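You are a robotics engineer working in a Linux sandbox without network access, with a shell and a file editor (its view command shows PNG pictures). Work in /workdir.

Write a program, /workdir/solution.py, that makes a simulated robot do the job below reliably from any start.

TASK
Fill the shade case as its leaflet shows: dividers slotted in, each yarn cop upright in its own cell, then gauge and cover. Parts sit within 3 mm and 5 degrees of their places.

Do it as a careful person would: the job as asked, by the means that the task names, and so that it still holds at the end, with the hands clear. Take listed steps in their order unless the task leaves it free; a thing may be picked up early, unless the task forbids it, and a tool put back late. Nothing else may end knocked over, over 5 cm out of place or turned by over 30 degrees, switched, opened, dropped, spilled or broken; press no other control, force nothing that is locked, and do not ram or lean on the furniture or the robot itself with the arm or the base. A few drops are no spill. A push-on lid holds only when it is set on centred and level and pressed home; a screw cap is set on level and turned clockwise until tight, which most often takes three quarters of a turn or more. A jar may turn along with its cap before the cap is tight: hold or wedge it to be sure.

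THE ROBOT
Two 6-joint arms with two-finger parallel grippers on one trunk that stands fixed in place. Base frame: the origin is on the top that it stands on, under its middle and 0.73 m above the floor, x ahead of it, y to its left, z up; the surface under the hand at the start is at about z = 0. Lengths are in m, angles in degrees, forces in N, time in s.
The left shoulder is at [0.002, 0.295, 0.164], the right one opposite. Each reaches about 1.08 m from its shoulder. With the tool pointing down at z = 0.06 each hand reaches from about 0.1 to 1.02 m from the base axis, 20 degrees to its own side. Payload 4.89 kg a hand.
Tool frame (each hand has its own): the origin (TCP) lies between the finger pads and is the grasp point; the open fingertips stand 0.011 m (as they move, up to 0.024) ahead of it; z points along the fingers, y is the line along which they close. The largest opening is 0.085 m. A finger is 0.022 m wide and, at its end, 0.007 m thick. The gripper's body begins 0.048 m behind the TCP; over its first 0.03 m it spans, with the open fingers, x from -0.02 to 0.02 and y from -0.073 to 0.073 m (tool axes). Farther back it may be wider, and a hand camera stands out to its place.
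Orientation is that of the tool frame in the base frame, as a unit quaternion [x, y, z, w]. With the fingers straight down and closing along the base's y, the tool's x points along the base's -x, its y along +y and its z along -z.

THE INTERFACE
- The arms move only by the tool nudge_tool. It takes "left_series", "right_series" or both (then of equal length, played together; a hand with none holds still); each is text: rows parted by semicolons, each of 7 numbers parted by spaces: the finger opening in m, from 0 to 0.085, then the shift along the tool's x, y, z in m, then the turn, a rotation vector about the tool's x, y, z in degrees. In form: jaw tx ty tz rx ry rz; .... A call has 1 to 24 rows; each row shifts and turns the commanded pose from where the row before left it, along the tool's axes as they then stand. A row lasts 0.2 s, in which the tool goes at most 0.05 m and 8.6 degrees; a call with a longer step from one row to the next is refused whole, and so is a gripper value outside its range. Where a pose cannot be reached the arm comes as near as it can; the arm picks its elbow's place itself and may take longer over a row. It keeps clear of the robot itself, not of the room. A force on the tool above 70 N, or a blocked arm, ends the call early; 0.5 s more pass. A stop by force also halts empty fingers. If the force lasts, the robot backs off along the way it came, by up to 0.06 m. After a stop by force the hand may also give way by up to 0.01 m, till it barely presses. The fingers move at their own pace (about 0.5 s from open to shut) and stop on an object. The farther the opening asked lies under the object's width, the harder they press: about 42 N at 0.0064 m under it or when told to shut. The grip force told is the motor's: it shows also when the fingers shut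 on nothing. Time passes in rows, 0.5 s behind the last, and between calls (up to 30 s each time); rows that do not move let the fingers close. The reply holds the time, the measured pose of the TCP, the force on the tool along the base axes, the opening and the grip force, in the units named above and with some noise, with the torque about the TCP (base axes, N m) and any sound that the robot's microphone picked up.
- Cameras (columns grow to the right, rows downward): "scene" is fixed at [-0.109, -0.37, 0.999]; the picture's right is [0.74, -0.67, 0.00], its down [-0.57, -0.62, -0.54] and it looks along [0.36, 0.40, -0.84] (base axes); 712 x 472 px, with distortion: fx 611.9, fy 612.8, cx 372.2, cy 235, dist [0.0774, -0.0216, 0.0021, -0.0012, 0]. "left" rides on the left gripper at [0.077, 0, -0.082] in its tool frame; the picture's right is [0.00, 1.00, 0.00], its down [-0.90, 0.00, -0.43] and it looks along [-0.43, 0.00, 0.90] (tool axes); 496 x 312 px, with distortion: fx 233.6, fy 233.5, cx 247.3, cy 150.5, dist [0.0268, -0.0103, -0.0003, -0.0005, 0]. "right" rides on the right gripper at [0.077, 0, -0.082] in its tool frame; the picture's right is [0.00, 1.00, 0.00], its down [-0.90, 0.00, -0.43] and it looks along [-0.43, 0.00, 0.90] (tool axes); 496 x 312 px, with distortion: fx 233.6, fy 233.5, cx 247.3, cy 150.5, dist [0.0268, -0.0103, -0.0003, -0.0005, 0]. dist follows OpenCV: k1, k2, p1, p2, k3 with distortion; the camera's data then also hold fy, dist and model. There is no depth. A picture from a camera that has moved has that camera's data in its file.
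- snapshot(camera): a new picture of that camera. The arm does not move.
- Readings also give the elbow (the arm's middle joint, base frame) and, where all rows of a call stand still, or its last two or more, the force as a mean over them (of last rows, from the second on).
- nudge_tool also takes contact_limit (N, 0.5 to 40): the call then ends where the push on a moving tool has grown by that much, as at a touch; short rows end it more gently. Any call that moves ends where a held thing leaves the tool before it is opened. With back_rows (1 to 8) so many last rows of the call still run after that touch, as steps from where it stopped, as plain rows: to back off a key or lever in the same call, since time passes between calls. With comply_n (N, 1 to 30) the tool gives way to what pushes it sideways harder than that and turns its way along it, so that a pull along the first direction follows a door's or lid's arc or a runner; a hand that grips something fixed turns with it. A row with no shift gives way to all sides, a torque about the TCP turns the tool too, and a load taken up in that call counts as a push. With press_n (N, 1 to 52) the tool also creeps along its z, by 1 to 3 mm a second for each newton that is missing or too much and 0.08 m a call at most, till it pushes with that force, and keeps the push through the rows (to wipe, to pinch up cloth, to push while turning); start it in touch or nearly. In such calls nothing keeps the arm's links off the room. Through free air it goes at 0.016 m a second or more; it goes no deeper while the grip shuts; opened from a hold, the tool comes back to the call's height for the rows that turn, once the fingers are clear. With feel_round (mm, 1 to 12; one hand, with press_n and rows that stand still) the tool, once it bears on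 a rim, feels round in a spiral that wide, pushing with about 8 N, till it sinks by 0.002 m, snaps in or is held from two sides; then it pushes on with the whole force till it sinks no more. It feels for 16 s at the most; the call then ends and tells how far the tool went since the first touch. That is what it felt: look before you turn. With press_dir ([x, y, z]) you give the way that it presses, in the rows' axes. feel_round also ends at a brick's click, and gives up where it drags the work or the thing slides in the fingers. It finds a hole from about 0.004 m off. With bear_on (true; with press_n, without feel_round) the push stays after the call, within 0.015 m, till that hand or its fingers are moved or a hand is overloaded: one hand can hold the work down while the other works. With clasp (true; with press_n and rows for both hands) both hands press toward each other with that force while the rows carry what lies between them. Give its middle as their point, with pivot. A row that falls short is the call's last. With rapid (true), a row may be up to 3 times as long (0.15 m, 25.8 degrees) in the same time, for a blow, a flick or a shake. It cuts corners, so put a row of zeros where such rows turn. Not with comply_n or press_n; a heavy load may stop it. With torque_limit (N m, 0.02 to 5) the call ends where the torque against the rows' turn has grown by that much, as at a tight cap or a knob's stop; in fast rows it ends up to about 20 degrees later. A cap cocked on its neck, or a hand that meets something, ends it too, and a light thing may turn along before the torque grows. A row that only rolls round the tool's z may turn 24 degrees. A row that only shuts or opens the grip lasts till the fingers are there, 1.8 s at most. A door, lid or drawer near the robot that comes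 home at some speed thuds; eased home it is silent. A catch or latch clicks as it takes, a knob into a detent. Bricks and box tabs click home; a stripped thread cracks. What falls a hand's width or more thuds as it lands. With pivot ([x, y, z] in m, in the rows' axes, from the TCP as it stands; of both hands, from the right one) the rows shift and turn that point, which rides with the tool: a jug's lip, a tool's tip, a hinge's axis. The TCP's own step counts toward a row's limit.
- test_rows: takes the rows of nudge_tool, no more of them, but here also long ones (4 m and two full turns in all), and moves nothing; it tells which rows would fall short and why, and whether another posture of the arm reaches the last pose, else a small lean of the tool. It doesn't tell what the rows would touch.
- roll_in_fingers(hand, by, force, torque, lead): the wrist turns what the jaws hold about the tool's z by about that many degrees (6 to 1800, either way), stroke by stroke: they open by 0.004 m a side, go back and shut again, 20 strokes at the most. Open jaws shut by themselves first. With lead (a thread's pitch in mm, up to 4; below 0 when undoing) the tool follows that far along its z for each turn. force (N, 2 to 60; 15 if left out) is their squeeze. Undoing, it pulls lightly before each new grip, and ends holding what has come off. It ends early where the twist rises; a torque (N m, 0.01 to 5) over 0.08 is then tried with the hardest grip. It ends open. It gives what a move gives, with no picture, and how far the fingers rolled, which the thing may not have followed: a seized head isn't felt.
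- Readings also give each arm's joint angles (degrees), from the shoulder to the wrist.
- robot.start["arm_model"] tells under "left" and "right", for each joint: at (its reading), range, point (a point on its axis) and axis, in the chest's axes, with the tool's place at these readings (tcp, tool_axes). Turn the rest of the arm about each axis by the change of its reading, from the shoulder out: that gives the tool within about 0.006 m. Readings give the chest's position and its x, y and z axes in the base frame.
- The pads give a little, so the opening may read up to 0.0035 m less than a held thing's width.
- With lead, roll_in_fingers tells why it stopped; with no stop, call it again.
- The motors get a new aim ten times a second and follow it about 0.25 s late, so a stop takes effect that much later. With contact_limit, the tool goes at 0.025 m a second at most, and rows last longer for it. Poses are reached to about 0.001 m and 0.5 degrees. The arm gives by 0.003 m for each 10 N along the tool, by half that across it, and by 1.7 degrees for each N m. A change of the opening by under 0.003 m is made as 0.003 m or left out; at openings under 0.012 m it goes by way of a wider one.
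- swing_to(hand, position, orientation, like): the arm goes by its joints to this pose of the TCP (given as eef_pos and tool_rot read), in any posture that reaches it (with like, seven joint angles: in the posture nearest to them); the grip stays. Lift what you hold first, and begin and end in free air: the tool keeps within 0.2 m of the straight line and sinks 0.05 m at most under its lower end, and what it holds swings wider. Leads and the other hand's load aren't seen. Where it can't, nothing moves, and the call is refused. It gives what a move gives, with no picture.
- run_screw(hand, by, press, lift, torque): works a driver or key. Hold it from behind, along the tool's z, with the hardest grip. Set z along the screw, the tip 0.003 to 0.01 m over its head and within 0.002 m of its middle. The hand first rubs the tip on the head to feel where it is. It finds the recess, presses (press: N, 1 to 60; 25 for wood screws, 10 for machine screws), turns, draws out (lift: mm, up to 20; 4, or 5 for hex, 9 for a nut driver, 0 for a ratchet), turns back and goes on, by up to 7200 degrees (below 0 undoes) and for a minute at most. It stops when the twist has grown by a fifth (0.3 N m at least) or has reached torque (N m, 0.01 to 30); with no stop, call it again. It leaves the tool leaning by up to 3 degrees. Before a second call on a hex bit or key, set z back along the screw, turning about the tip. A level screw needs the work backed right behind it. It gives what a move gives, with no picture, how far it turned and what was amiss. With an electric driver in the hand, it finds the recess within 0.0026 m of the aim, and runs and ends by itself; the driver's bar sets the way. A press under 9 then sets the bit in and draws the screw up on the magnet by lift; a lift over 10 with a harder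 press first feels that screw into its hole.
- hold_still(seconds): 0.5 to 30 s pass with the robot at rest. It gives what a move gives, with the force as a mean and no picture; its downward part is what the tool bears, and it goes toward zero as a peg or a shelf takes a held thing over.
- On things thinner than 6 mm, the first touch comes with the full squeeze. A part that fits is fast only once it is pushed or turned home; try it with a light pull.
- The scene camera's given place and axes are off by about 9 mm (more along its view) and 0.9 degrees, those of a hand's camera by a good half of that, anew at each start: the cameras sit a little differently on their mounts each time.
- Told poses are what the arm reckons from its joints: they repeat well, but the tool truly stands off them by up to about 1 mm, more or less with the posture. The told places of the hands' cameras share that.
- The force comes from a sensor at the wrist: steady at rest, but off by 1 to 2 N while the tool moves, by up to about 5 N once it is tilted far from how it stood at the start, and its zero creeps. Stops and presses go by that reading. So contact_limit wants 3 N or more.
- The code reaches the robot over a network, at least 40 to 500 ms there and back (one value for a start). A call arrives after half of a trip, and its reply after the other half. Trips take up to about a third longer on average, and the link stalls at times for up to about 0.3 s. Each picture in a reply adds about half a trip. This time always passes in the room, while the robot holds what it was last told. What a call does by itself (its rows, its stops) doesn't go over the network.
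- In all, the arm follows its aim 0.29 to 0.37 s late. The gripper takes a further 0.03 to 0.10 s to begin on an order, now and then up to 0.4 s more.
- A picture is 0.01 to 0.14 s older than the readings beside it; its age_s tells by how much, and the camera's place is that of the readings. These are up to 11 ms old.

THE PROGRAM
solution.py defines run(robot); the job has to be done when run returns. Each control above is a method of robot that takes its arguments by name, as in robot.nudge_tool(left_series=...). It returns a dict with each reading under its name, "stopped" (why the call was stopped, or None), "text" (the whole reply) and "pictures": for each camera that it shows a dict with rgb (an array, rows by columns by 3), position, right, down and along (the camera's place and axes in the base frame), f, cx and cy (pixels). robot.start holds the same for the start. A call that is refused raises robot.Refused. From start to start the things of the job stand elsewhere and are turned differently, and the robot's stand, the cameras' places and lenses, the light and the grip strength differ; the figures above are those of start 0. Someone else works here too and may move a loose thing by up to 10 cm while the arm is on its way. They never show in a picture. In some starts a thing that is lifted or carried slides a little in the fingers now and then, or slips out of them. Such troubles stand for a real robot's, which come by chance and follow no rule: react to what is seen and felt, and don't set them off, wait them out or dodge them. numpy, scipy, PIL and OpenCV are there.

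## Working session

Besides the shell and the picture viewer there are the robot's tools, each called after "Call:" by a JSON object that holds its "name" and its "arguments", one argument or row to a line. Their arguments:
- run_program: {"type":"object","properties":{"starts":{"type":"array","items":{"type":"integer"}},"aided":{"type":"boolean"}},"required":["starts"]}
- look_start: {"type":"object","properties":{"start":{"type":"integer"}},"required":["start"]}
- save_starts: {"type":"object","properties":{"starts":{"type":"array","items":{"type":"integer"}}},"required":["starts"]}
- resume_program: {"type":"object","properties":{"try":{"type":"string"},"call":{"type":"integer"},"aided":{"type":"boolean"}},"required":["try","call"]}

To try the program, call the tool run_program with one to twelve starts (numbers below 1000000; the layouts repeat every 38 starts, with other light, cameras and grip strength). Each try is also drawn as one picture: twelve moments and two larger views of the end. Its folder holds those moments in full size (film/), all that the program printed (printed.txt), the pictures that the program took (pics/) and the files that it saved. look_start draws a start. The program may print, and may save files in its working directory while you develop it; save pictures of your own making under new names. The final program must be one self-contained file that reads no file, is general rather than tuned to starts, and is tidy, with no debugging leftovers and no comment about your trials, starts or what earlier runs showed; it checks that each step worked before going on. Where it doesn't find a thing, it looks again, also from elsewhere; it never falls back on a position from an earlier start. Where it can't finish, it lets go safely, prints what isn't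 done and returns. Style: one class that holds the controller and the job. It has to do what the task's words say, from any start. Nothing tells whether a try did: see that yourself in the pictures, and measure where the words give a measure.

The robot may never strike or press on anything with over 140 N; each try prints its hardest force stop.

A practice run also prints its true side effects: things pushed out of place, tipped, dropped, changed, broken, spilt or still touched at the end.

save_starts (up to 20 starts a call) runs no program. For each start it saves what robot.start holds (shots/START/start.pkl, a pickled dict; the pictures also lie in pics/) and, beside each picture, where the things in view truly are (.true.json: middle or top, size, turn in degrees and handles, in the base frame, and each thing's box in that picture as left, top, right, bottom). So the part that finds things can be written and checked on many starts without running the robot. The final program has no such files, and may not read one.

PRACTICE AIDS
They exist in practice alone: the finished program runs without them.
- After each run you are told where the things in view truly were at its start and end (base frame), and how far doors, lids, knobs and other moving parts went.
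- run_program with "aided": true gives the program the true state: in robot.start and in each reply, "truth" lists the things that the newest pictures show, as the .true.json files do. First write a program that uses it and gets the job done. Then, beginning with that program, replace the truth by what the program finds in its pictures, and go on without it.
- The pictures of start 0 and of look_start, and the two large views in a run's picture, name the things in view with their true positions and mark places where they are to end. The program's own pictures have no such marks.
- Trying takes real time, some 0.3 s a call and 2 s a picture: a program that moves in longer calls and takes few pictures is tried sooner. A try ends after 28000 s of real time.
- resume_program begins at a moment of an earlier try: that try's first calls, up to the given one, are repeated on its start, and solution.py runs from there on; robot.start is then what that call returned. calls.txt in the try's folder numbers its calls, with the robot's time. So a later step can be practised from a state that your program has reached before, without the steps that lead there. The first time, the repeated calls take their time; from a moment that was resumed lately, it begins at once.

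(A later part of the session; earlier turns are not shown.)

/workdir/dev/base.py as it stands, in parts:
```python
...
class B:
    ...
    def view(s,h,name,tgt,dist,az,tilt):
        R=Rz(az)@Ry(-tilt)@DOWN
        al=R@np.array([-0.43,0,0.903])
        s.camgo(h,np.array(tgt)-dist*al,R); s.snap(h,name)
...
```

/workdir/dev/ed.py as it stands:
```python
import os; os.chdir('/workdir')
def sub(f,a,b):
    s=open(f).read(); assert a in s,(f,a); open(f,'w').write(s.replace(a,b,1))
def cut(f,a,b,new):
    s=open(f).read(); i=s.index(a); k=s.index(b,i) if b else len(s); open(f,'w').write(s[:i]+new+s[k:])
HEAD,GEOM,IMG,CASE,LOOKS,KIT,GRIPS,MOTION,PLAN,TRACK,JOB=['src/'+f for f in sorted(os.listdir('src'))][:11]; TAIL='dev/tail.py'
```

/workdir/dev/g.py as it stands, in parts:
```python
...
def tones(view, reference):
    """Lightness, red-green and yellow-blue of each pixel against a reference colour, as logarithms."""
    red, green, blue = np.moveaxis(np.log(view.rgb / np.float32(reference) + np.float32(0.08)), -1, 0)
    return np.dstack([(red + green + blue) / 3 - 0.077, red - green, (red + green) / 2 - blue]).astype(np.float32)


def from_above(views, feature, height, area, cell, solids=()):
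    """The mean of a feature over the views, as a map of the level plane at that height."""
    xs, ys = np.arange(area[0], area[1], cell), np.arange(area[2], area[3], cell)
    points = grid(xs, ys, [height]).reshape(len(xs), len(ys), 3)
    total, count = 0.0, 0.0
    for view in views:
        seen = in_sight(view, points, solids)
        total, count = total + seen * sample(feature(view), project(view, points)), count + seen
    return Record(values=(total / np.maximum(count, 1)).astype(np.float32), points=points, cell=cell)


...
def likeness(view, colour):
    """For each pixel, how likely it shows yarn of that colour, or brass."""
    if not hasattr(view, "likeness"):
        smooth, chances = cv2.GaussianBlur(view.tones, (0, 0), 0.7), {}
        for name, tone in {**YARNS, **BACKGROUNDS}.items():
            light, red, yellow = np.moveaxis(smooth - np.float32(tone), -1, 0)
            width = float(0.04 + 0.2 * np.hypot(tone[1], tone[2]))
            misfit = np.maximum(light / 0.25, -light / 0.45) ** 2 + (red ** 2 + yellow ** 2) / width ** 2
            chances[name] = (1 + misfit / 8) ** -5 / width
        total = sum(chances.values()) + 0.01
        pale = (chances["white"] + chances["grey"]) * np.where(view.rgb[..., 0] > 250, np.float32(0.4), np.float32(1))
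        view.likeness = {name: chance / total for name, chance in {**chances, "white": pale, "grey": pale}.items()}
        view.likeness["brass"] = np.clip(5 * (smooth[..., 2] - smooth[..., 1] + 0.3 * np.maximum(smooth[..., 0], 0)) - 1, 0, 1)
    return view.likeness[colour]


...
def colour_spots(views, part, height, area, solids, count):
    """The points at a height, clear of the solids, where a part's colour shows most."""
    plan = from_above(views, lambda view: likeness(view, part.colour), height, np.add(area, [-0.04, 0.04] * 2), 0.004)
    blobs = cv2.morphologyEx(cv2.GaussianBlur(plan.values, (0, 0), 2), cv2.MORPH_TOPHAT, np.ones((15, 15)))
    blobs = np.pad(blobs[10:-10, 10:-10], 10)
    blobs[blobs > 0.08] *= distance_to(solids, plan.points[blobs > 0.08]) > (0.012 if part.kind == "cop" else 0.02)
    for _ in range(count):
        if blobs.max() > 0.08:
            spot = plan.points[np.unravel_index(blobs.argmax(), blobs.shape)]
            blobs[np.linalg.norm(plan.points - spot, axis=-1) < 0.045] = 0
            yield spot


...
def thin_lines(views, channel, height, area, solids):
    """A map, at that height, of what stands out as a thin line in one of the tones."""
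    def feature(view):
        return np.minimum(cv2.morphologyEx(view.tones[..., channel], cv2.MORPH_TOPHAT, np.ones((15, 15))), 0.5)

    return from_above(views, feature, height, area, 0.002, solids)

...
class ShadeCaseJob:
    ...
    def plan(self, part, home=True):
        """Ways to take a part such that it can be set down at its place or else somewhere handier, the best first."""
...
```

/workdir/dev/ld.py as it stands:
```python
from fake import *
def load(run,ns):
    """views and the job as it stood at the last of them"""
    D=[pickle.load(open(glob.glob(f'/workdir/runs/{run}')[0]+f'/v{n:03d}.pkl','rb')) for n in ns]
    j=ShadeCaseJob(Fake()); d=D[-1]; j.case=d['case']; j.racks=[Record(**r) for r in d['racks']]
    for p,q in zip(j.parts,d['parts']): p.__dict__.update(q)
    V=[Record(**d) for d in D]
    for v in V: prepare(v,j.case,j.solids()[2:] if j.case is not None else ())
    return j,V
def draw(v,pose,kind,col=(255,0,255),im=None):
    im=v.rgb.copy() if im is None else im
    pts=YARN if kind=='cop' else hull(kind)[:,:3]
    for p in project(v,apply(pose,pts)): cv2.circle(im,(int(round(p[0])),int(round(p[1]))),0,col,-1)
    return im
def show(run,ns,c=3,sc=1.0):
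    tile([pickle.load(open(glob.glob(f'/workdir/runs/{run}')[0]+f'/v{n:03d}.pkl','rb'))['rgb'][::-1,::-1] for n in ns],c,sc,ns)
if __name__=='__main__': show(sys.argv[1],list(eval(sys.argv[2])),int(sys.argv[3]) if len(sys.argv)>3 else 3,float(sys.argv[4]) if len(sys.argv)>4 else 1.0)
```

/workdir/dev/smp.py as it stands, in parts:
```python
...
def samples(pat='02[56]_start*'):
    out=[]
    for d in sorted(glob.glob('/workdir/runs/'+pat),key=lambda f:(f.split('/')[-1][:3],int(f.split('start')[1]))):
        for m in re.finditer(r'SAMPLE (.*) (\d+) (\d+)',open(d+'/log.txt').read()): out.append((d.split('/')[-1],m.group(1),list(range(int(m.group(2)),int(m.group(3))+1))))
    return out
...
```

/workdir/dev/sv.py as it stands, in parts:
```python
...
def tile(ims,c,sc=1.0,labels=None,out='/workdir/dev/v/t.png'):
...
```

```bash
cd /workdir/dev; cat > /tmp/e2.py <<'E'
from ed import *
sub(LOOKS,"""        view.likeness["brass"] = np.clip(5 * (smooth[..., 2] - smooth[..., 1] + 0.3 * np.maximum(smooth[..., 0], 0)) - 1, 0, 1)
""","""        light, red, yellow = np.moveaxis(smooth, -1, 0)
        brass = np.clip(5 * (yellow - red + 0.3 * np.maximum(light, 0)) - 1, 0, 1)
        view.wood = yellow - 1.35 * red + 0.25 * np.maximum(light - 0.05, 0) + 0.1 * np.minimum(light + 0.7, 0)
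        view.likeness.update(brass=brass, wood=np.clip(20 * narrow(np.maximum(view.wood, 0), 49) - 0.6, 0, 1) * (1 - brass),
                             shiny=np.maximum(brass, np.clip(20 * view.wood - 3, 0, 1) * (light > 0.2)),
                             frame=np.minimum(3 * cv2.GaussianBlur(narrow(brass, 11), (0, 0), 3), 1))
""")
sub(IMG,"def from_above(",'''def narrow(image, width):
    """By how much what is less than so many pixels wide stands out in an image."""
    return cv2.morphologyEx(image, cv2.MORPH_TOPHAT, np.ones((width, width)))


def from_above(''')
sub(KIT,"cv2.morphologyEx(cv2.GaussianBlur(plan.values, (0, 0), 2), cv2.MORPH_TOPHAT, np.ones((15, 15)))","narrow(cv2.GaussianBlur(plan.values, (0, 0), 2), 15)")
sub(KIT,"""    def feature(view):
        return np.minimum(cv2.morphologyEx(view.tones[..., channel], cv2.MORPH_TOPHAT, np.ones((15, 15))), 0.5)

    return from_above(views, feature, height, area, 0.002, solids)""","""    return from_above(views, lambda view: np.minimum(narrow(view.tones[..., channel], 15), 0.5), height, area, 0.002, solids)""")
E
PYTHONPATH=. python /tmp/e2.py; cat > t_wood.py <<'E'
from smp import *
ims=[]
for run,key,col in (('025_start2','div','wood'),('025_start14','div','wood'),('025_start25','div','wood'),('026_start32','div','wood'),('025_start6','div','wood'),('026_start24','div','wood'),('026_start23','gauge','shiny'),('026_start32','gauge','shiny'),('026_start4','gauge','shiny'),('026_start29','cover','frame')):
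    S=[s for s in samples() if s[0]==run and key in s[1]]
    j,V=load(run,[S[0][2][0]]); v=V[0]
    g=lambda a:np.repeat(np.clip(a*255,0,255).astype('u1')[...,None],3,2)
    ims+=[v.rgb,g(likeness(v,col))]
tile(ims,4,0.76)
E
python t_wood.py
```

```text
(no output)
```

View /workdir/dev/v/t.png

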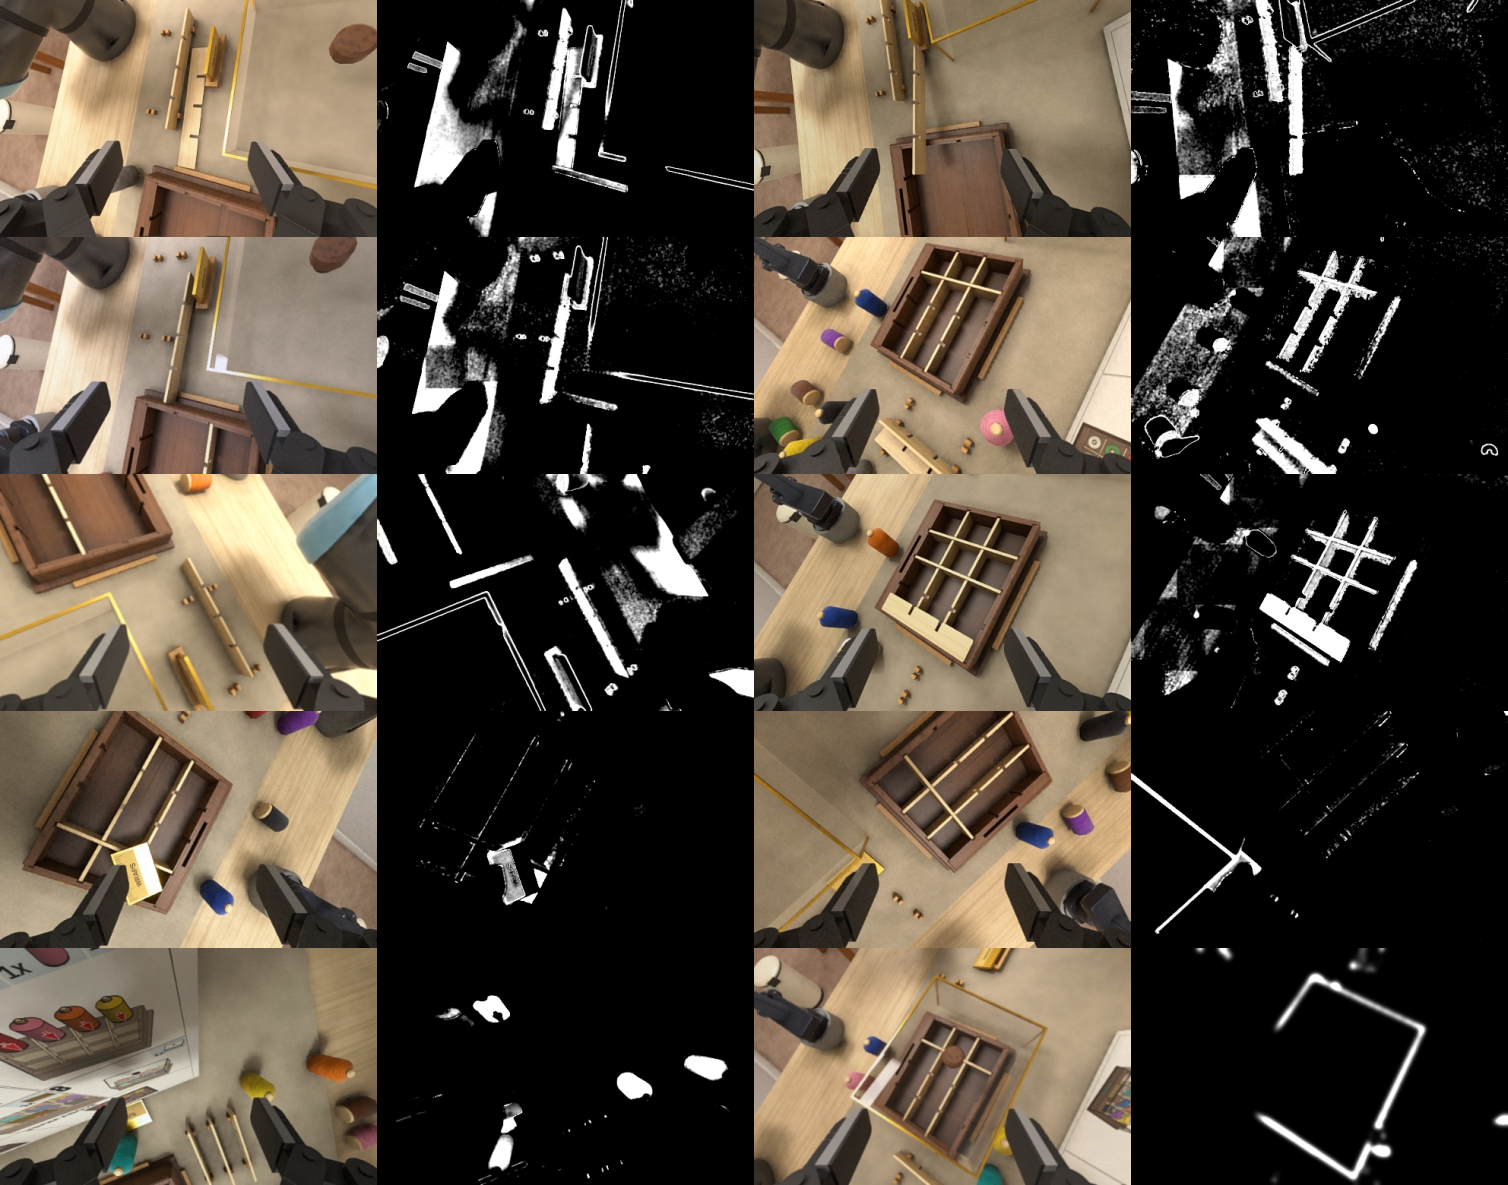

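```bash
cd /workdir; ls; ls src dev; wc -l src/*.py; cat src/00_head.py src/10_geom.py src/20_image.py
```

```text
dev
pics
runs
shots
solution.py
src
start0
dev:
ba.py
base.py
build.sh
cal.pkl
cam.py
casefit.py
crop.py
dg.py
e_quant.py
ed.py
fake.py
g.py
ld.py
m0.pkl
mont.py
o1.py
o2.py
off.py
resume.py
saved.py
selfcol.py
smp.py
sol_017.py
sv.py
t_bias.py
t_bias2.py
t_blk.py
t_blkcop.py
t_cal.py
t_cal2.py
t_case.py
t_case2.py
t_case3.py
t_case4.py
t_col.py
t_cop.py
t_cop2.py
t_cov.py
t_dir.py
t_ev.py
t_ev2.py
t_fa.py
t_g.py
t_ga.py
t_gv.py
t_hand.py
t_hand2.py
t_hand3.py
t_hand4.py
t_id.py
t_ih.py
t_kit.py
t_kit2.py
t_leaf.py
t_map.py
t_plan.py
t_pr.py
t_probe.py
t_probe2.py
t_probe3.py
t_prof.py
t_r.py
t_rest.py
t_short.py
t_side.py
t_st.py
t_st2.py
t_tip.py
t_wood.py
t_wood2.py
tail.py
tile.py
v
x_drop.py

src:
00_head.py
10_geom.py
20_image.py
30_case.py
35_cops.py
40_kit.py
45_grips.py
50_motion.py
60_plan.py
70_track.py
80_job.py
   59 src/00_head.py
  200 src/10_geom.py
  201 src/20_image.py
   82 src/30_case.py
  140 src/35_cops.py
  103 src/40_kit.py
   86 src/45_grips.py
  227 src/50_motion.py
  124 src/60_plan.py
  171 src/70_track.py
  335 src/80_job.py
 1728 total
"""Fills the shade case: long dividers, short dividers, twelve yarn cops, gauge, cover."""
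from types import SimpleNamespace as Record

import cv2
import numpy as np
from scipy.spatial.transform import Rotation

X, Y, Z = np.eye(3)
DOWN = np.diag([-1.0, 1.0, -1.0])
HANDS = ("right", "left")

# The arm. The left one is the mirror image of the right one.
ARM_BASE = np.array([0.06, -0.42, 0.164])
UPPER_ARM, FOREARM, ARM_OFFSET, WRIST_LINK, HAND_LENGTH = 0.425, 0.392, 0.134, 0.1, 0.242
JOINT_LOW = np.radians([-165, -90, 12, -60, 25, -170])
JOINT_HIGH = np.radians([165, 105, 158, 265, 155, 170])
JOINT_WEIGHTS = np.array([3, 3, 3, 1.5, 1.5, 1])
RESTS = np.radians([(*joints, 90, 0) for joints in ((0, -35, 115, 80), (-25, -35, 115, 80), (0, -40, 100, 105),
                                                    (-25, -40, 100, 105), (25, -15, 80, 65), (55, 0, 55, 35), (80, 0, 50, 20))])
CAMERA_AT = np.array([0.077, 0.0, -0.0815])
OPEN = 0.085
WRIST_MARGIN, ELBOW_MARGIN, BASE_MARGIN = 0.04, 0.028, 0.008
POST = np.array([[0, 0, 0.02, 0.055], [0, 0, 0.07, 0.055], [0.03, 0, 0.12, 0.035]]
                + [[-0.02 - 0.16 * k, 0, 0.1 + 0.7 * k, 0.03] for k in np.linspace(0, 1, 20)])

# Heights over the table, and the parts' sizes along their own axes (z is up as they are to stand).
MAT, CASE_FLOOR, GAUGE_FLOOR, RIM, CLEAR = 0.009, 0.017, 0.0315, 0.0488, 0.105
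SIZE = {"long": (0.201, 0.004, 0.03), "short": (0.151, 0.004, 0.03), "gauge": (0.07, 0.005, 0.046),
        "cop": (0.036, 0.036, 0.069), "cover": (0.222, 0.188, 0.106)}

# The bench in the case's frame (the middle of the cells, on the table): middle, lean about y, size.
FIXTURES = [((0, 0, -0.5), 0, (3, 3, 1)),                      # table
            ((0.12, 0, 0), 0, (0.58, 0.86, 2 * MAT)),          # mat
            ((0, -1.11, 0), 0, (3, 1, 3)),                     # side wall
            ((0.91, 0, 0), 0, (1, 3, 3)),                      # back wall
            ((0.367, 0, 0.112), 30, (0.16, 0.425, 0.33)),      # leaflet
            ((-0.007, 0, 0), 0, (0.22, 0.27, 2 * CASE_FLOOR)), # the case's plinth, then its walls
            ((0.0773, 0, 0), 0, (0.0085, 0.213, 2 * RIM)), ((-0.0853, 0, 0), 0, (0.0246, 0.213, 2 * RIM)),
            ((-0.008, 0.1023, 0), 0, (0.179, 0.0086, 2 * RIM)), ((-0.008, -0.1023, 0), 0, (0.179, 0.0086, 2 * RIM))]
ROWS, COLUMNS, GAUGE_SLOT = (0.05, 0.0, -0.05), (0.075, 0.025, -0.025, -0.075), -0.0846

# Where the cameras look from: offsets from the case, and spots in the case's frame with an offset from each.
CASE_VIEWS = np.array([(0.1, 0.1, 0.2), (-0.1, 0.12, 0.2), (-0.08, -0.14, 0.18), (0.1, -0.12, 0.2), (0, 0, 0.2)])
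CASE_PANS = (0, 18, -18, 18, -22)
BENCH = np.array([-0.33, 0.3, -0.64, 0.6])
BENCH_VIEWS = {"right": [(0.15, -0.02, (-0.1, 0, 0.33)), (0.1, -0.2, (-0.02, 0.12, 0.28)), (0.1, -0.36, (-0.08, 0.02, 0.33)),
                         (-0.12, -0.42, (0.18, 0.06, 0.3)), (-0.05, -0.25, (0.03, -0.03, 0.32)), (-0.18, -0.2, (0.14, 0.05, 0.31)),
                         (-0.17, 0.03, (0.1, 0, 0.33))],
               "left": [(-0.06, 0.29, (0.17, 0.04, 0.24)), (-0.06, 0.29, (-0.12, -0.1, 0.24)), (0.11, 0.32, (-0.06, 0.06, 0.36)),
                        (0.12, 0.12, (-0.08, 0.06, 0.33))]}

# The leaflet's order, row by row from the back left, with each yarn's tones against the mat (see tones).
YARNS = {"red": (-0.76, 0.96, 0.41), "pink": (-0.11, 0.38, -0.08), "orange": (-0.48, 0.49, 1.0),
         "yellow": (-0.37, 0.06, 1.16), "green": (-0.71, -0.63, 0.23), "teal": (-0.53, -1.06, -0.65),
         "blue": (-0.83, -0.3, -0.87), "purple": (-0.5, 0.45, -0.64), "white": (0.16, -0.04, -0.11),
         "grey": (-0.29, -0.05, -0.14), "brown": (-0.79, 0.28, 0.3), "black": (-1.06, -0.02, -0.13)}
TIP_TONES = (0.2, 0.03, 0.13)
BACKGROUNDS = {"mat": (0, 0, 0), "shade": (-0.4, 0.02, 0.05), "table": (0.12, 0.04, 0.11), "wood": (-0.15, 0.08, 0.3),
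               "case": (-0.35, 0.17, 0.1)}


# ---------------------------------------------------------------- geometry

def unit(v):
    return v / np.maximum(np.linalg.norm(v, axis=-1, keepdims=True), 1e-12)


def dot(a, b):
    return (a * b).sum(-1)


def turn(axis, degrees):
    """Rotation matrices about an axis."""
    vector = np.radians(degrees)[..., None] * axis
    return Rotation.from_rotvec(vector.reshape(-1, 3)).as_matrix().reshape(vector.shape[:-1] + (3, 3))


def frame(position=(0, 0, 0), axes=np.eye(3)):
    """4 x 4 poses from positions and rotation matrices."""
    position = np.asarray(position, float)
    pose = np.zeros(np.broadcast_shapes(position.shape[:-1], axes.shape[:-2]) + (4, 4))
    pose[..., :3, :3], pose[..., :3, 3], pose[..., 3, 3] = axes, position, 1.0
    return pose


def nudged(values):
    """The pose made of a shift (m) and a rotation vector (rad)."""
    return frame(values[:3], Rotation.from_rotvec(values[3:]).as_matrix())


def inverse(pose):
    return np.linalg.inv(pose)


def apply(pose, points):
    return points @ np.swapaxes(pose[..., :3, :3], -1, -2) + pose[..., None, :3, 3]


def difference(a, b):
    """Shift (m) and rotation vector (degrees) from pose a to pose b, in the axes of a."""
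    step = inverse(a) @ b
    return step[..., :3, 3], Rotation.from_matrix(step[..., :3, :3]).as_rotvec(degrees=True)


def close(a, b, shift, degrees):
    """Tells whether two poses differ by less than that shift and turn."""
    return bool(np.less(np.linalg.norm(difference(a, b), axis=1), (shift, degrees)).all())


def between(a, b, shares):
    """Poses on the straight way from a to b."""
    shift, rotation = difference(a, b)
    shares = np.asarray(shares, float)
    return a @ frame(shares[:, None] * shift, turn(unit(rotation), shares * np.linalg.norm(rotation)))


def grid(*axes):
    return np.stack(np.meshgrid(*axes, indexing="ij"), -1).reshape(-1, len(axes))


def other_hand(hand):
    return HANDS[hand == "right"]


def mirrored(hand, poses):
    flip = np.diag([1.0, -1.0, 1.0, 1.0])
    return poses if hand == "right" else flip @ poses @ flip


def wrist_of(poses):
    return poses[..., :3, 3] - HAND_LENGTH * poses[..., :3, 2]


def joints_for(hand, poses):
    """Joint angles for tool poses, elbow up; NaN where a pose is out of range."""
    poses = mirrored(hand, poses)
    across, ahead = poses[..., :3, 0], poses[..., :3, 2]
    wrist = wrist_of(poses) - ARM_BASE
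    with np.errstate(invalid="ignore"):
        pan = np.arctan2(wrist[..., 1], wrist[..., 0]) - np.arcsin(ARM_OFFSET / np.hypot(wrist[..., 0], wrist[..., 1]))
        out = np.stack([np.cos(pan), np.sin(pan), 0 * pan], -1)
        side = np.cross(Z, out)
        link = unit(np.cross(ahead, side))
        far, high = dot(wrist - WRIST_LINK * link, out), (wrist - WRIST_LINK * link)[..., 2]
        elbow = np.arccos((far ** 2 + high ** 2 - UPPER_ARM ** 2 - FOREARM ** 2) / (2 * UPPER_ARM * FOREARM))
        shoulder = np.arctan2(far, high) - np.arctan2(FOREARM * np.sin(elbow), UPPER_ARM + FOREARM * np.cos(elbow))
        bend = shoulder + elbow + np.arctan2(link[..., 2], dot(link, out))
        roll = np.arctan2(dot(np.cross(across, link), ahead), -dot(link, across))
        joints = np.stack([pan, shoulder, elbow, bend, np.arccos(dot(ahead, side)), roll], -1)
        return np.where(((joints > JOINT_LOW) & (joints < JOINT_HIGH)).all(-1, keepdims=True), joints, np.nan)


def arm_shape(hand, joints):
    """The tool poses for joint angles, and the spheres (x, y, z, radius) that fill the arm's links."""
    pan, shoulder, elbow, bend, swivel, roll = np.moveaxis(joints, -1, 0)[..., None]
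    out = np.cos(pan) * X + np.sin(pan) * Y
    side = np.cross(Z, out)
    upper, fore, link = (np.sin(a) * out + np.cos(a) * Z
                         for a in (shoulder, shoulder + elbow, shoulder + elbow - bend + np.pi / 2))
    ahead = np.cos(swivel) * side + np.sin(swivel) * np.cross(side, link)
    across = -np.cos(roll) * link - np.sin(roll) * np.cross(ahead, link)
    knee = ARM_BASE + UPPER_ARM * upper
    end = knee + FOREARM * fore
    wrist = end + ARM_OFFSET * side + WRIST_LINK * link
    tool = frame(wrist + HAND_LENGTH * ahead, np.stack([across, np.cross(ahead, across), ahead], -1))
    links = [(ARM_BASE - 0.15 * Z + 0 * out, 0.17 * Z, 5, 0.07),
             (ARM_BASE + 0.07 * side, 0.085 * side, 3, 0.064),
             (ARM_BASE + 0.138 * side + 0.05 * upper, 0.33 * upper, 8, 0.057),
             (knee + 0.02 * side, 0.135 * side, 4, 0.064),
             (knee + 0.007 * side + 0.05 * fore, 0.3 * fore, 8, 0.046),
             (end - 0.018 * side, 0.125 * side, 4, 0.045),
             (wrist - 0.122 * link, 0.09 * link, 3, 0.045),
             (wrist - 0.022 * ahead, 0.085 * ahead, 4, 0.045)]
    centres = np.stack([start + share * run for start, run, count, _ in links for share in np.linspace(0, 1, count)], -2)
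    radii = np.array([radius for _, _, count, radius in links for _ in range(count)])
    centres = centres if hand == "right" else centres * [1, -1, 1]
    return mirrored(hand, tool), np.concatenate([centres, radii[:, None] + 0 * centres[..., :1]], -1)


def joint_line(a, b):
    """Closely spaced joint angles from a to b."""
    return np.linspace(a, b, int(np.abs((b - a) * JOINT_WEIGHTS).max() / 0.08) + 2)


def fingertips(opening):
    """How far the fingertips stand ahead of the TCP."""
    return 0.024 - 0.013 * (opening / OPEN) ** 2.5


def hand_spheres(opening):
    """The spheres that fill the gripper and its camera, in the tool frame."""
    half, tip = opening / 2, fingertips(opening)
    spheres = [(0, 0, -0.145, 0.04), (0, 0, -0.118, 0.04), (0.084, 0, -0.097, 0.024), (0.052, 0, -0.112, 0.014)]
    for s in (1, -1):
        spheres += [(0, s * 0.017, -0.072, 0.025), (-0.04, 0, -0.098 + s * 0.008, 0.023)]
        for x in (-0.006, 0.006):
            spheres += [(x, s * (half + 0.0038), tip - 0.005, 0.0055), (x, s * (half + 0.006), tip - 0.014, 0.007),
                        (x, s * (half + 0.007), tip - 0.024, 0.007), (x, s * (half + 0.007), tip - 0.034, 0.008),
                        (x, s * (half + 0.016), tip - 0.048, 0.013), (x, s * (half / 2 + 0.036), tip / 2 - 0.06, 0.013),
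                        (x, s * 0.054, -0.073, 0.014), (x, s * (half / 2 + 0.012), tip / 2 - 0.056, 0.012)]
    return np.array(spheres)


def carried(poses, spheres):
    centres = apply(poses, spheres[:, :3])
    return np.concatenate([centres, spheres[:, 3:] + 0 * centres[..., :1]], -1)


def solid(pose, size, round_=False):
    """A box, or a cylinder along its z, about the middle given by pose."""
    return Record(pose=pose, half=np.asarray(size) / 2, round_=round_)


def distance_to(solids, points):
    """Signed distance from points to the nearest of the solids."""
    nearest = np.full(points.shape[:-1], 1.0)
    for shape in solids:
        local = np.abs((points - shape.pose[:3, 3]) @ shape.pose[:3, :3])
        if shape.round_:
            local[..., 0], local[..., 1] = np.hypot(local[..., 0], local[..., 1]), 0.0
        excess = local - shape.half
        outside = np.maximum(excess, 0)
        nearest = np.minimum(nearest, np.sqrt(dot(outside, outside)) + np.minimum(excess.max(-1), 0))
    return nearest


def first_hit(solids, starts, lines):
    """How far rays go before they meet the box round one of the solids."""
    nearest = np.full(lines.shape[:-1], np.inf)
    for shape in solids:
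        start, line = (starts - shape.pose[:3, 3]) @ shape.pose[:3, :3], lines @ shape.pose[:3, :3] + 1e-12
        enter, leave = (-np.sign(line) * shape.half - start) / line, (np.sign(line) * shape.half - start) / line
        enter, leave = np.maximum(enter.max(-1), 0), leave.min(-1)
        nearest = np.where(enter < leave, np.minimum(nearest, enter), nearest)
    return nearest


def fixtures(case):
    """The table, the mat, the two walls, the leaflet and the case as solids."""
    return [solid(case @ frame(middle, turn(Y, lean)), size) for middle, lean, size in FIXTURES]


def gap_between(a, b):
    """The smallest gap between two sets of spheres."""
    squares = dot(a[..., :3], a[..., :3])[..., None] + dot(b[..., :3], b[..., :3])[..., None, :] \
        - 2 * a[..., :3] @ np.swapaxes(b[..., :3], -1, -2)
    return (np.sqrt(np.maximum(squares, 0)) - a[..., 3:] - b[..., None, :, 3]).min((-1, -2))


def hull(kind):
    """Points along the edges of a part, as spheres, in its own frame."""
    half = np.array(SIZE[kind]) / 2
    if kind == "cop":
        points = np.concatenate([turn(Z, np.arange(0, 360, 45)) @ (0.018 * X + z * Z) for z in (-0.034, -0.01, 0.015)]
                                + [[0.03 * Z]])
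    else:
        points = grid(*[np.linspace(-h, h, int(h / 0.01) + 1) if h > 0.005 else [0.0] for h in half])
        points = points[(np.abs(points) > half - 0.004).sum(1) >= 2]
    return np.c_[points, np.zeros(len(points))]


# ---------------------------------------------------------------- pictures

def project(view, points, pose=None):
    """The pixels at which points appear; far outside the picture for points behind the camera."""
    pose = view.pose if pose is None else pose
    local = (points - pose[:3, 3]) @ pose[:3, :3]
    depth = np.maximum(local[..., 2], 1e-4)
    x, y = local[..., 0] / depth, local[..., 1] / depth
    k1, k2, p1, p2 = view.dist[:4]
    r2 = np.minimum(x * x + y * y, 3.0)
    radial = 1 + k1 * r2 + k2 * r2 * r2
    bent = np.stack([x * radial + 2 * p1 * x * y + p2 * (r2 + 2 * np.minimum(x * x, 3)),
                     y * radial + 2 * p2 * x * y + p1 * (r2 + 2 * np.minimum(y * y, 3))], -1)
    return np.clip(view.centre + view.focal * bent, -2000, 2000)


def sight_lines(view, pixels):
    matrix = np.array([[view.focal[0], 0, view.centre[0]], [0, view.focal[1], view.centre[1]], [0, 0, 1]])
    flat = cv2.undistortPoints(np.asarray(pixels, float).reshape(-1, 1, 2), matrix, view.dist)[:, 0]
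    return unit(np.c_[flat, np.ones(len(flat))]) @ view.pose[:3, :3].T


def sample(image, pixels, mode=cv2.INTER_LINEAR):
    flat = pixels.reshape(-1, 2).astype(np.float32)
    padded = np.concatenate([flat, np.zeros((-len(flat) % 256 + 256, 2), np.float32)]).reshape(-1, 256, 2)
    values = cv2.remap(image, padded, None, mode, borderMode=cv2.BORDER_REPLICATE)
    return values.reshape((-1,) + image.shape[2:])[:len(flat)].reshape(pixels.shape[:-1] + image.shape[2:])


def free_sight(view, case):
    """For each pixel, how far the camera sees before the robot is in the way; against the walls and the leaflet, just past the fingers."""
    height, width = view.rgb.shape[:2]
    lines = sight_lines(view, grid(np.arange(1.5, height, 4), np.arange(1.5, width, 4))[:, ::-1])
    centres, radii = view.robot[:, :3] - view.pose[:3, 3], view.robot[:, 3] + 0.001
    apart = np.linalg.norm(centres, axis=1) > radii + 0.012
    along = lines @ centres[apart].T
    inside = radii[apart] ** 2 - dot(centres, centres)[apart] + along ** 2
    depth = np.where((inside > 0) & (along > 0), along - 0.7 * np.sqrt(np.abs(inside)), 9.0).min(1)
    if case is not None:
        bench = fixtures(case)
        backdrop = [solid(shape.pose, 2 * shape.half + 0.012) for shape in bench[2:5]]
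        backed = first_hit(backdrop, view.pose[:3, 3], lines) < first_hit(bench[:1], view.pose[:3, 3], lines)
        depth[backed] = np.minimum(depth[backed], 0.17)
    return cv2.resize(depth.reshape(-1, len(range(1, width, 4))).astype(np.float32), (width, height),
                      interpolation=cv2.INTER_NEAREST)


def in_sight(view, points, solids=()):
    """Which points the picture shows, with neither the robot nor one of the solids before them."""
    pixels = project(view, points)
    back = view.pose[:3, 3] - points
    seen = ((pixels > 2) & (pixels < np.array(view.rgb.shape[1::-1]) - 3)).all(-1)
    seen &= sample(view.depth, pixels, cv2.INTER_NEAREST) > np.linalg.norm(back, axis=-1)
    if solids:
        lines = unit(back[seen])
        seen[seen] = first_hit(solids, points[seen] + 0.006 * lines, lines) > np.linalg.norm(back[seen], axis=-1)
    return seen


def tones(view, reference):
    """Lightness, red-green and yellow-blue of each pixel against a reference colour, as logarithms."""
    red, green, blue = np.moveaxis(np.log(view.rgb / np.float32(reference) + np.float32(0.08)), -1, 0)
    return np.dstack([(red + green + blue) / 3 - 0.077, red - green, (red + green) / 2 - blue]).astype(np.float32)


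def narrow(image, width):
    """By how much what is less than so many pixels wide stands out in an image."""
    return cv2.morphologyEx(image, cv2.MORPH_TOPHAT, np.ones((width, width)))


def from_above(views, feature, height, area, cell, solids=()):
    """The mean of a feature over the views, as a map of the level plane at that height."""
    xs, ys = np.arange(area[0], area[1], cell), np.arange(area[2], area[3], cell)
    points = grid(xs, ys, [height]).reshape(len(xs), len(ys), 3)
    total, count = 0.0, 0.0
    for view in views:
        seen = in_sight(view, points, solids)
        total, count = total + seen * sample(feature(view), project(view, points)), count + seen
    return Record(values=(total / np.maximum(count, 1)).astype(np.float32), points=points, cell=cell)


def best_matches(plan, pattern, radius, yaws, count=1, apart=0.0):
    """The best places, as (score, pose), for a pattern of weights that is given as a function of its own x and y."""
    steps = np.arange(-int(radius / plan.cell), int(radius / plan.cell) + 1) * plan.cell
    spots = grid(steps, steps, [0.0])
    best, best_yaw = np.full(plan.values.shape, -np.inf), np.zeros(plan.values.shape)
    for yaw in yaws:
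        weights = pattern(*np.abs(spots @ turn(Z, yaw)).T[:2]).reshape(len(steps), -1)
        weights = np.where(weights > 0, weights / weights[weights > 0].sum(), weights / max(-weights[weights < 0].sum(), 1))
        score = cv2.filter2D(plan.values, -1, weights.astype(np.float32), borderType=cv2.BORDER_CONSTANT)
        best_yaw, best = np.where(score > best, yaw, best_yaw), np.maximum(score, best)
    matches = []
    for _ in range(count):
        index = np.unravel_index(best.argmax(), best.shape)
        matches.append((best[index], frame(plan.points[index], turn(Z, best_yaw[index]))))
        along, across = np.moveaxis(np.abs(apply(inverse(matches[-1][1]), plan.points)), -1, 0)[:2]
        best[(along < apart) & (across < 0.015)] = -np.inf
    return matches


def find_steps(image, pixels, normals, reach):
    """Where the image falls most steeply along each normal: the offset in pixels, and by how much."""
    offsets = np.arange(-reach - 1.5, reach + 1.6, 0.5)
    spots = pixels[:, None] + offsets[:, None] * normals[:, None]
    along = (normals[:, ::-1] * [1, -1])[:, None]
    profile = sum(sample(image, spots + k * along, cv2.INTER_CUBIC) for k in (-1, 0, 1)) / 3
    fall, offsets = profile[:, :-2] - profile[:, 2:], offsets[1:-1]
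    peak = (fall[:, 1:-1] >= fall[:, :-2]) & (fall[:, 1:-1] >= fall[:, 2:])
    best = np.argmax(peak * fall[:, 1:-1] * np.exp(-0.5 * (offsets[1:-1] / reach) ** 2), 1)
    rows = np.arange(len(fall))
    before, top, after = fall[rows, best], fall[rows, best + 1], fall[rows, best + 2]
    shift = 0.25 * (before - after) / np.minimum(before - 2 * top + after, -1e-9)
    return offsets[best + 1] + np.clip(shift, -0.5, 0.5), top * peak[rows, best]


def best_shift(edges, slack):
    """The shift in the picture, up to slack pixels, that puts the most edge points on an edge."""
    steps = np.arange(-slack, slack + 0.1, 1.0 if slack < 9 else 2.0)
    shifts = grid(steps, steps)
    score = -0.05 * dot(shifts, shifts) / max(slack, 1) ** 2 * sum(len(edge[2]) for edge in edges)
    for image, least, pixels, normals in edges:
        fall = sample(image, pixels + shifts[:, None] - 1.5 * normals) - sample(image, pixels + shifts[:, None] + 1.5 * normals)
        score = score + np.tanh(fall / (4 * least)).sum(1)
    return shifts[score.argmax()]


def fit_edges(views, edges, place, spread, rounds):
    """Moves a model until its edges lie on those in the pictures.

    place(values, view) gives the poses of the model and of the camera; edges(view, pose) gives, for each kind of
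    edge, an image that falls across it, the least fall that counts, its points on the model and their normals in
    the picture. spread tells how far each value is expected from zero. Each round gives how many pixels the model
    as a whole, and then each point, may be off. Returns the values, and how many edge points were met of how many.
    """
    values = np.zeros(len(spread) + 1)
    spread = np.r_[spread, 0.5]
    for slack, reach in rounds:
        found, tried = [], 0
        for view in views:
            pose, camera = place(values, view)
            moved = Record(**{**vars(view), "pose": camera})
            kinds = [(image, least, project(moved, apply(pose, points)), normals, points)
                     for image, least, points, normals in edges(moved, pose) if len(points)]
            shift = best_shift([kind[:4] for kind in kinds], slack) if slack and kinds else 0.0
            for image, least, pixels, normals, points in kinds:
                pixels = pixels + shift
                offsets, falls = find_steps(image, pixels, normals, reach)
                good = falls > least
                found.append((view, points[good], (pixels + offsets[:, None] * normals)[good], normals[good]))
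                tried += len(points)
        if sum(len(points) for _, points, _, _ in found) < 8:
            return values[:-1], 0, tried

        def misses(trial):
            poses = {id(view): place(trial, view) for view in views}
            return np.concatenate([dot(pixels - project(view, apply(poses[id(view)][0], points), poses[id(view)][1]), normals)
                                   - trial[-1] for view, points, pixels, normals in found])

        for scale in max(0.35, reach / 5) + np.array([slack / 2, slack / 6, 0, 0]):
            miss = misses(values)
            slopes = np.stack([(misses(values + step) - miss) / 0.01 for step in np.diag(0.01 * spread)], 1)
            weights = 1 / (scale ** 2 + miss ** 2) / 4
            values = values - spread * np.linalg.solve(slopes.T * weights @ slopes + np.eye(len(values)),
                                                       slopes.T @ (weights * miss) + values / spread)
    return values[:-1], (np.abs(misses(values)) < 1.0).sum(), tried


def seen_edges(view, pose, points, tangents, outward, solids):
    """Those of a model's edge points that are in sight, and their normals in the picture, to the side of outward."""
    pixels, ahead, aside = (project(view, apply(pose, points + 1e-4 * step)) for step in (0, tangents, outward))
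    normals = unit((ahead - pixels)[:, ::-1] * [1, -1])
    seen = in_sight(view, apply(pose, points), solids)
    return points[seen], (normals * np.sign(dot(aside - pixels, normals))[:, None])[seen]


def outline(view, pose, corners, solids, count=56):
    """Points round the outline of a convex model, as far as in sight, and their outward normals in the picture."""
    pixels = project(view, apply(pose, corners))
    loop = cv2.convexHull(pixels.astype(np.float32), returnPoints=False)[:, 0]
    loop = np.r_[loop, loop[0]]
    runs = np.diff(pixels[loop], axis=0)
    lengths = np.r_[0, np.cumsum(np.linalg.norm(runs, axis=1))]
    marks = (np.arange(count) + 0.5) / count * lengths[-1]
    points = np.stack([np.interp(marks, lengths, column) for column in corners[loop].T], 1)
    seen = in_sight(view, apply(pose, points), solids)
    return points[seen], unit(runs[np.searchsorted(lengths, marks) - 1][:, ::-1] * [1, -1])[seen]


def inside(view, pose, corners, points):
    """How many pixels inside the outline of a convex model its points appear."""
    loop = cv2.convexHull(project(view, apply(pose, corners)).astype(np.float32))
    return np.array([cv2.pointPolygonTest(loop, tuple(pixel), True) for pixel in project(view, apply(pose, points))])


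def along_lines(lines):
    """Points, tangents and one more direction for lines given as (from, to, count, direction)."""
    rows = [(np.add(a, share * np.subtract(b, a)), unit(np.subtract(b, a)), direction)
            for a, b, count, direction in lines for share in (np.arange(count) + 0.5) / count]
    return [np.array(column, float) for column in zip(*rows)]
```

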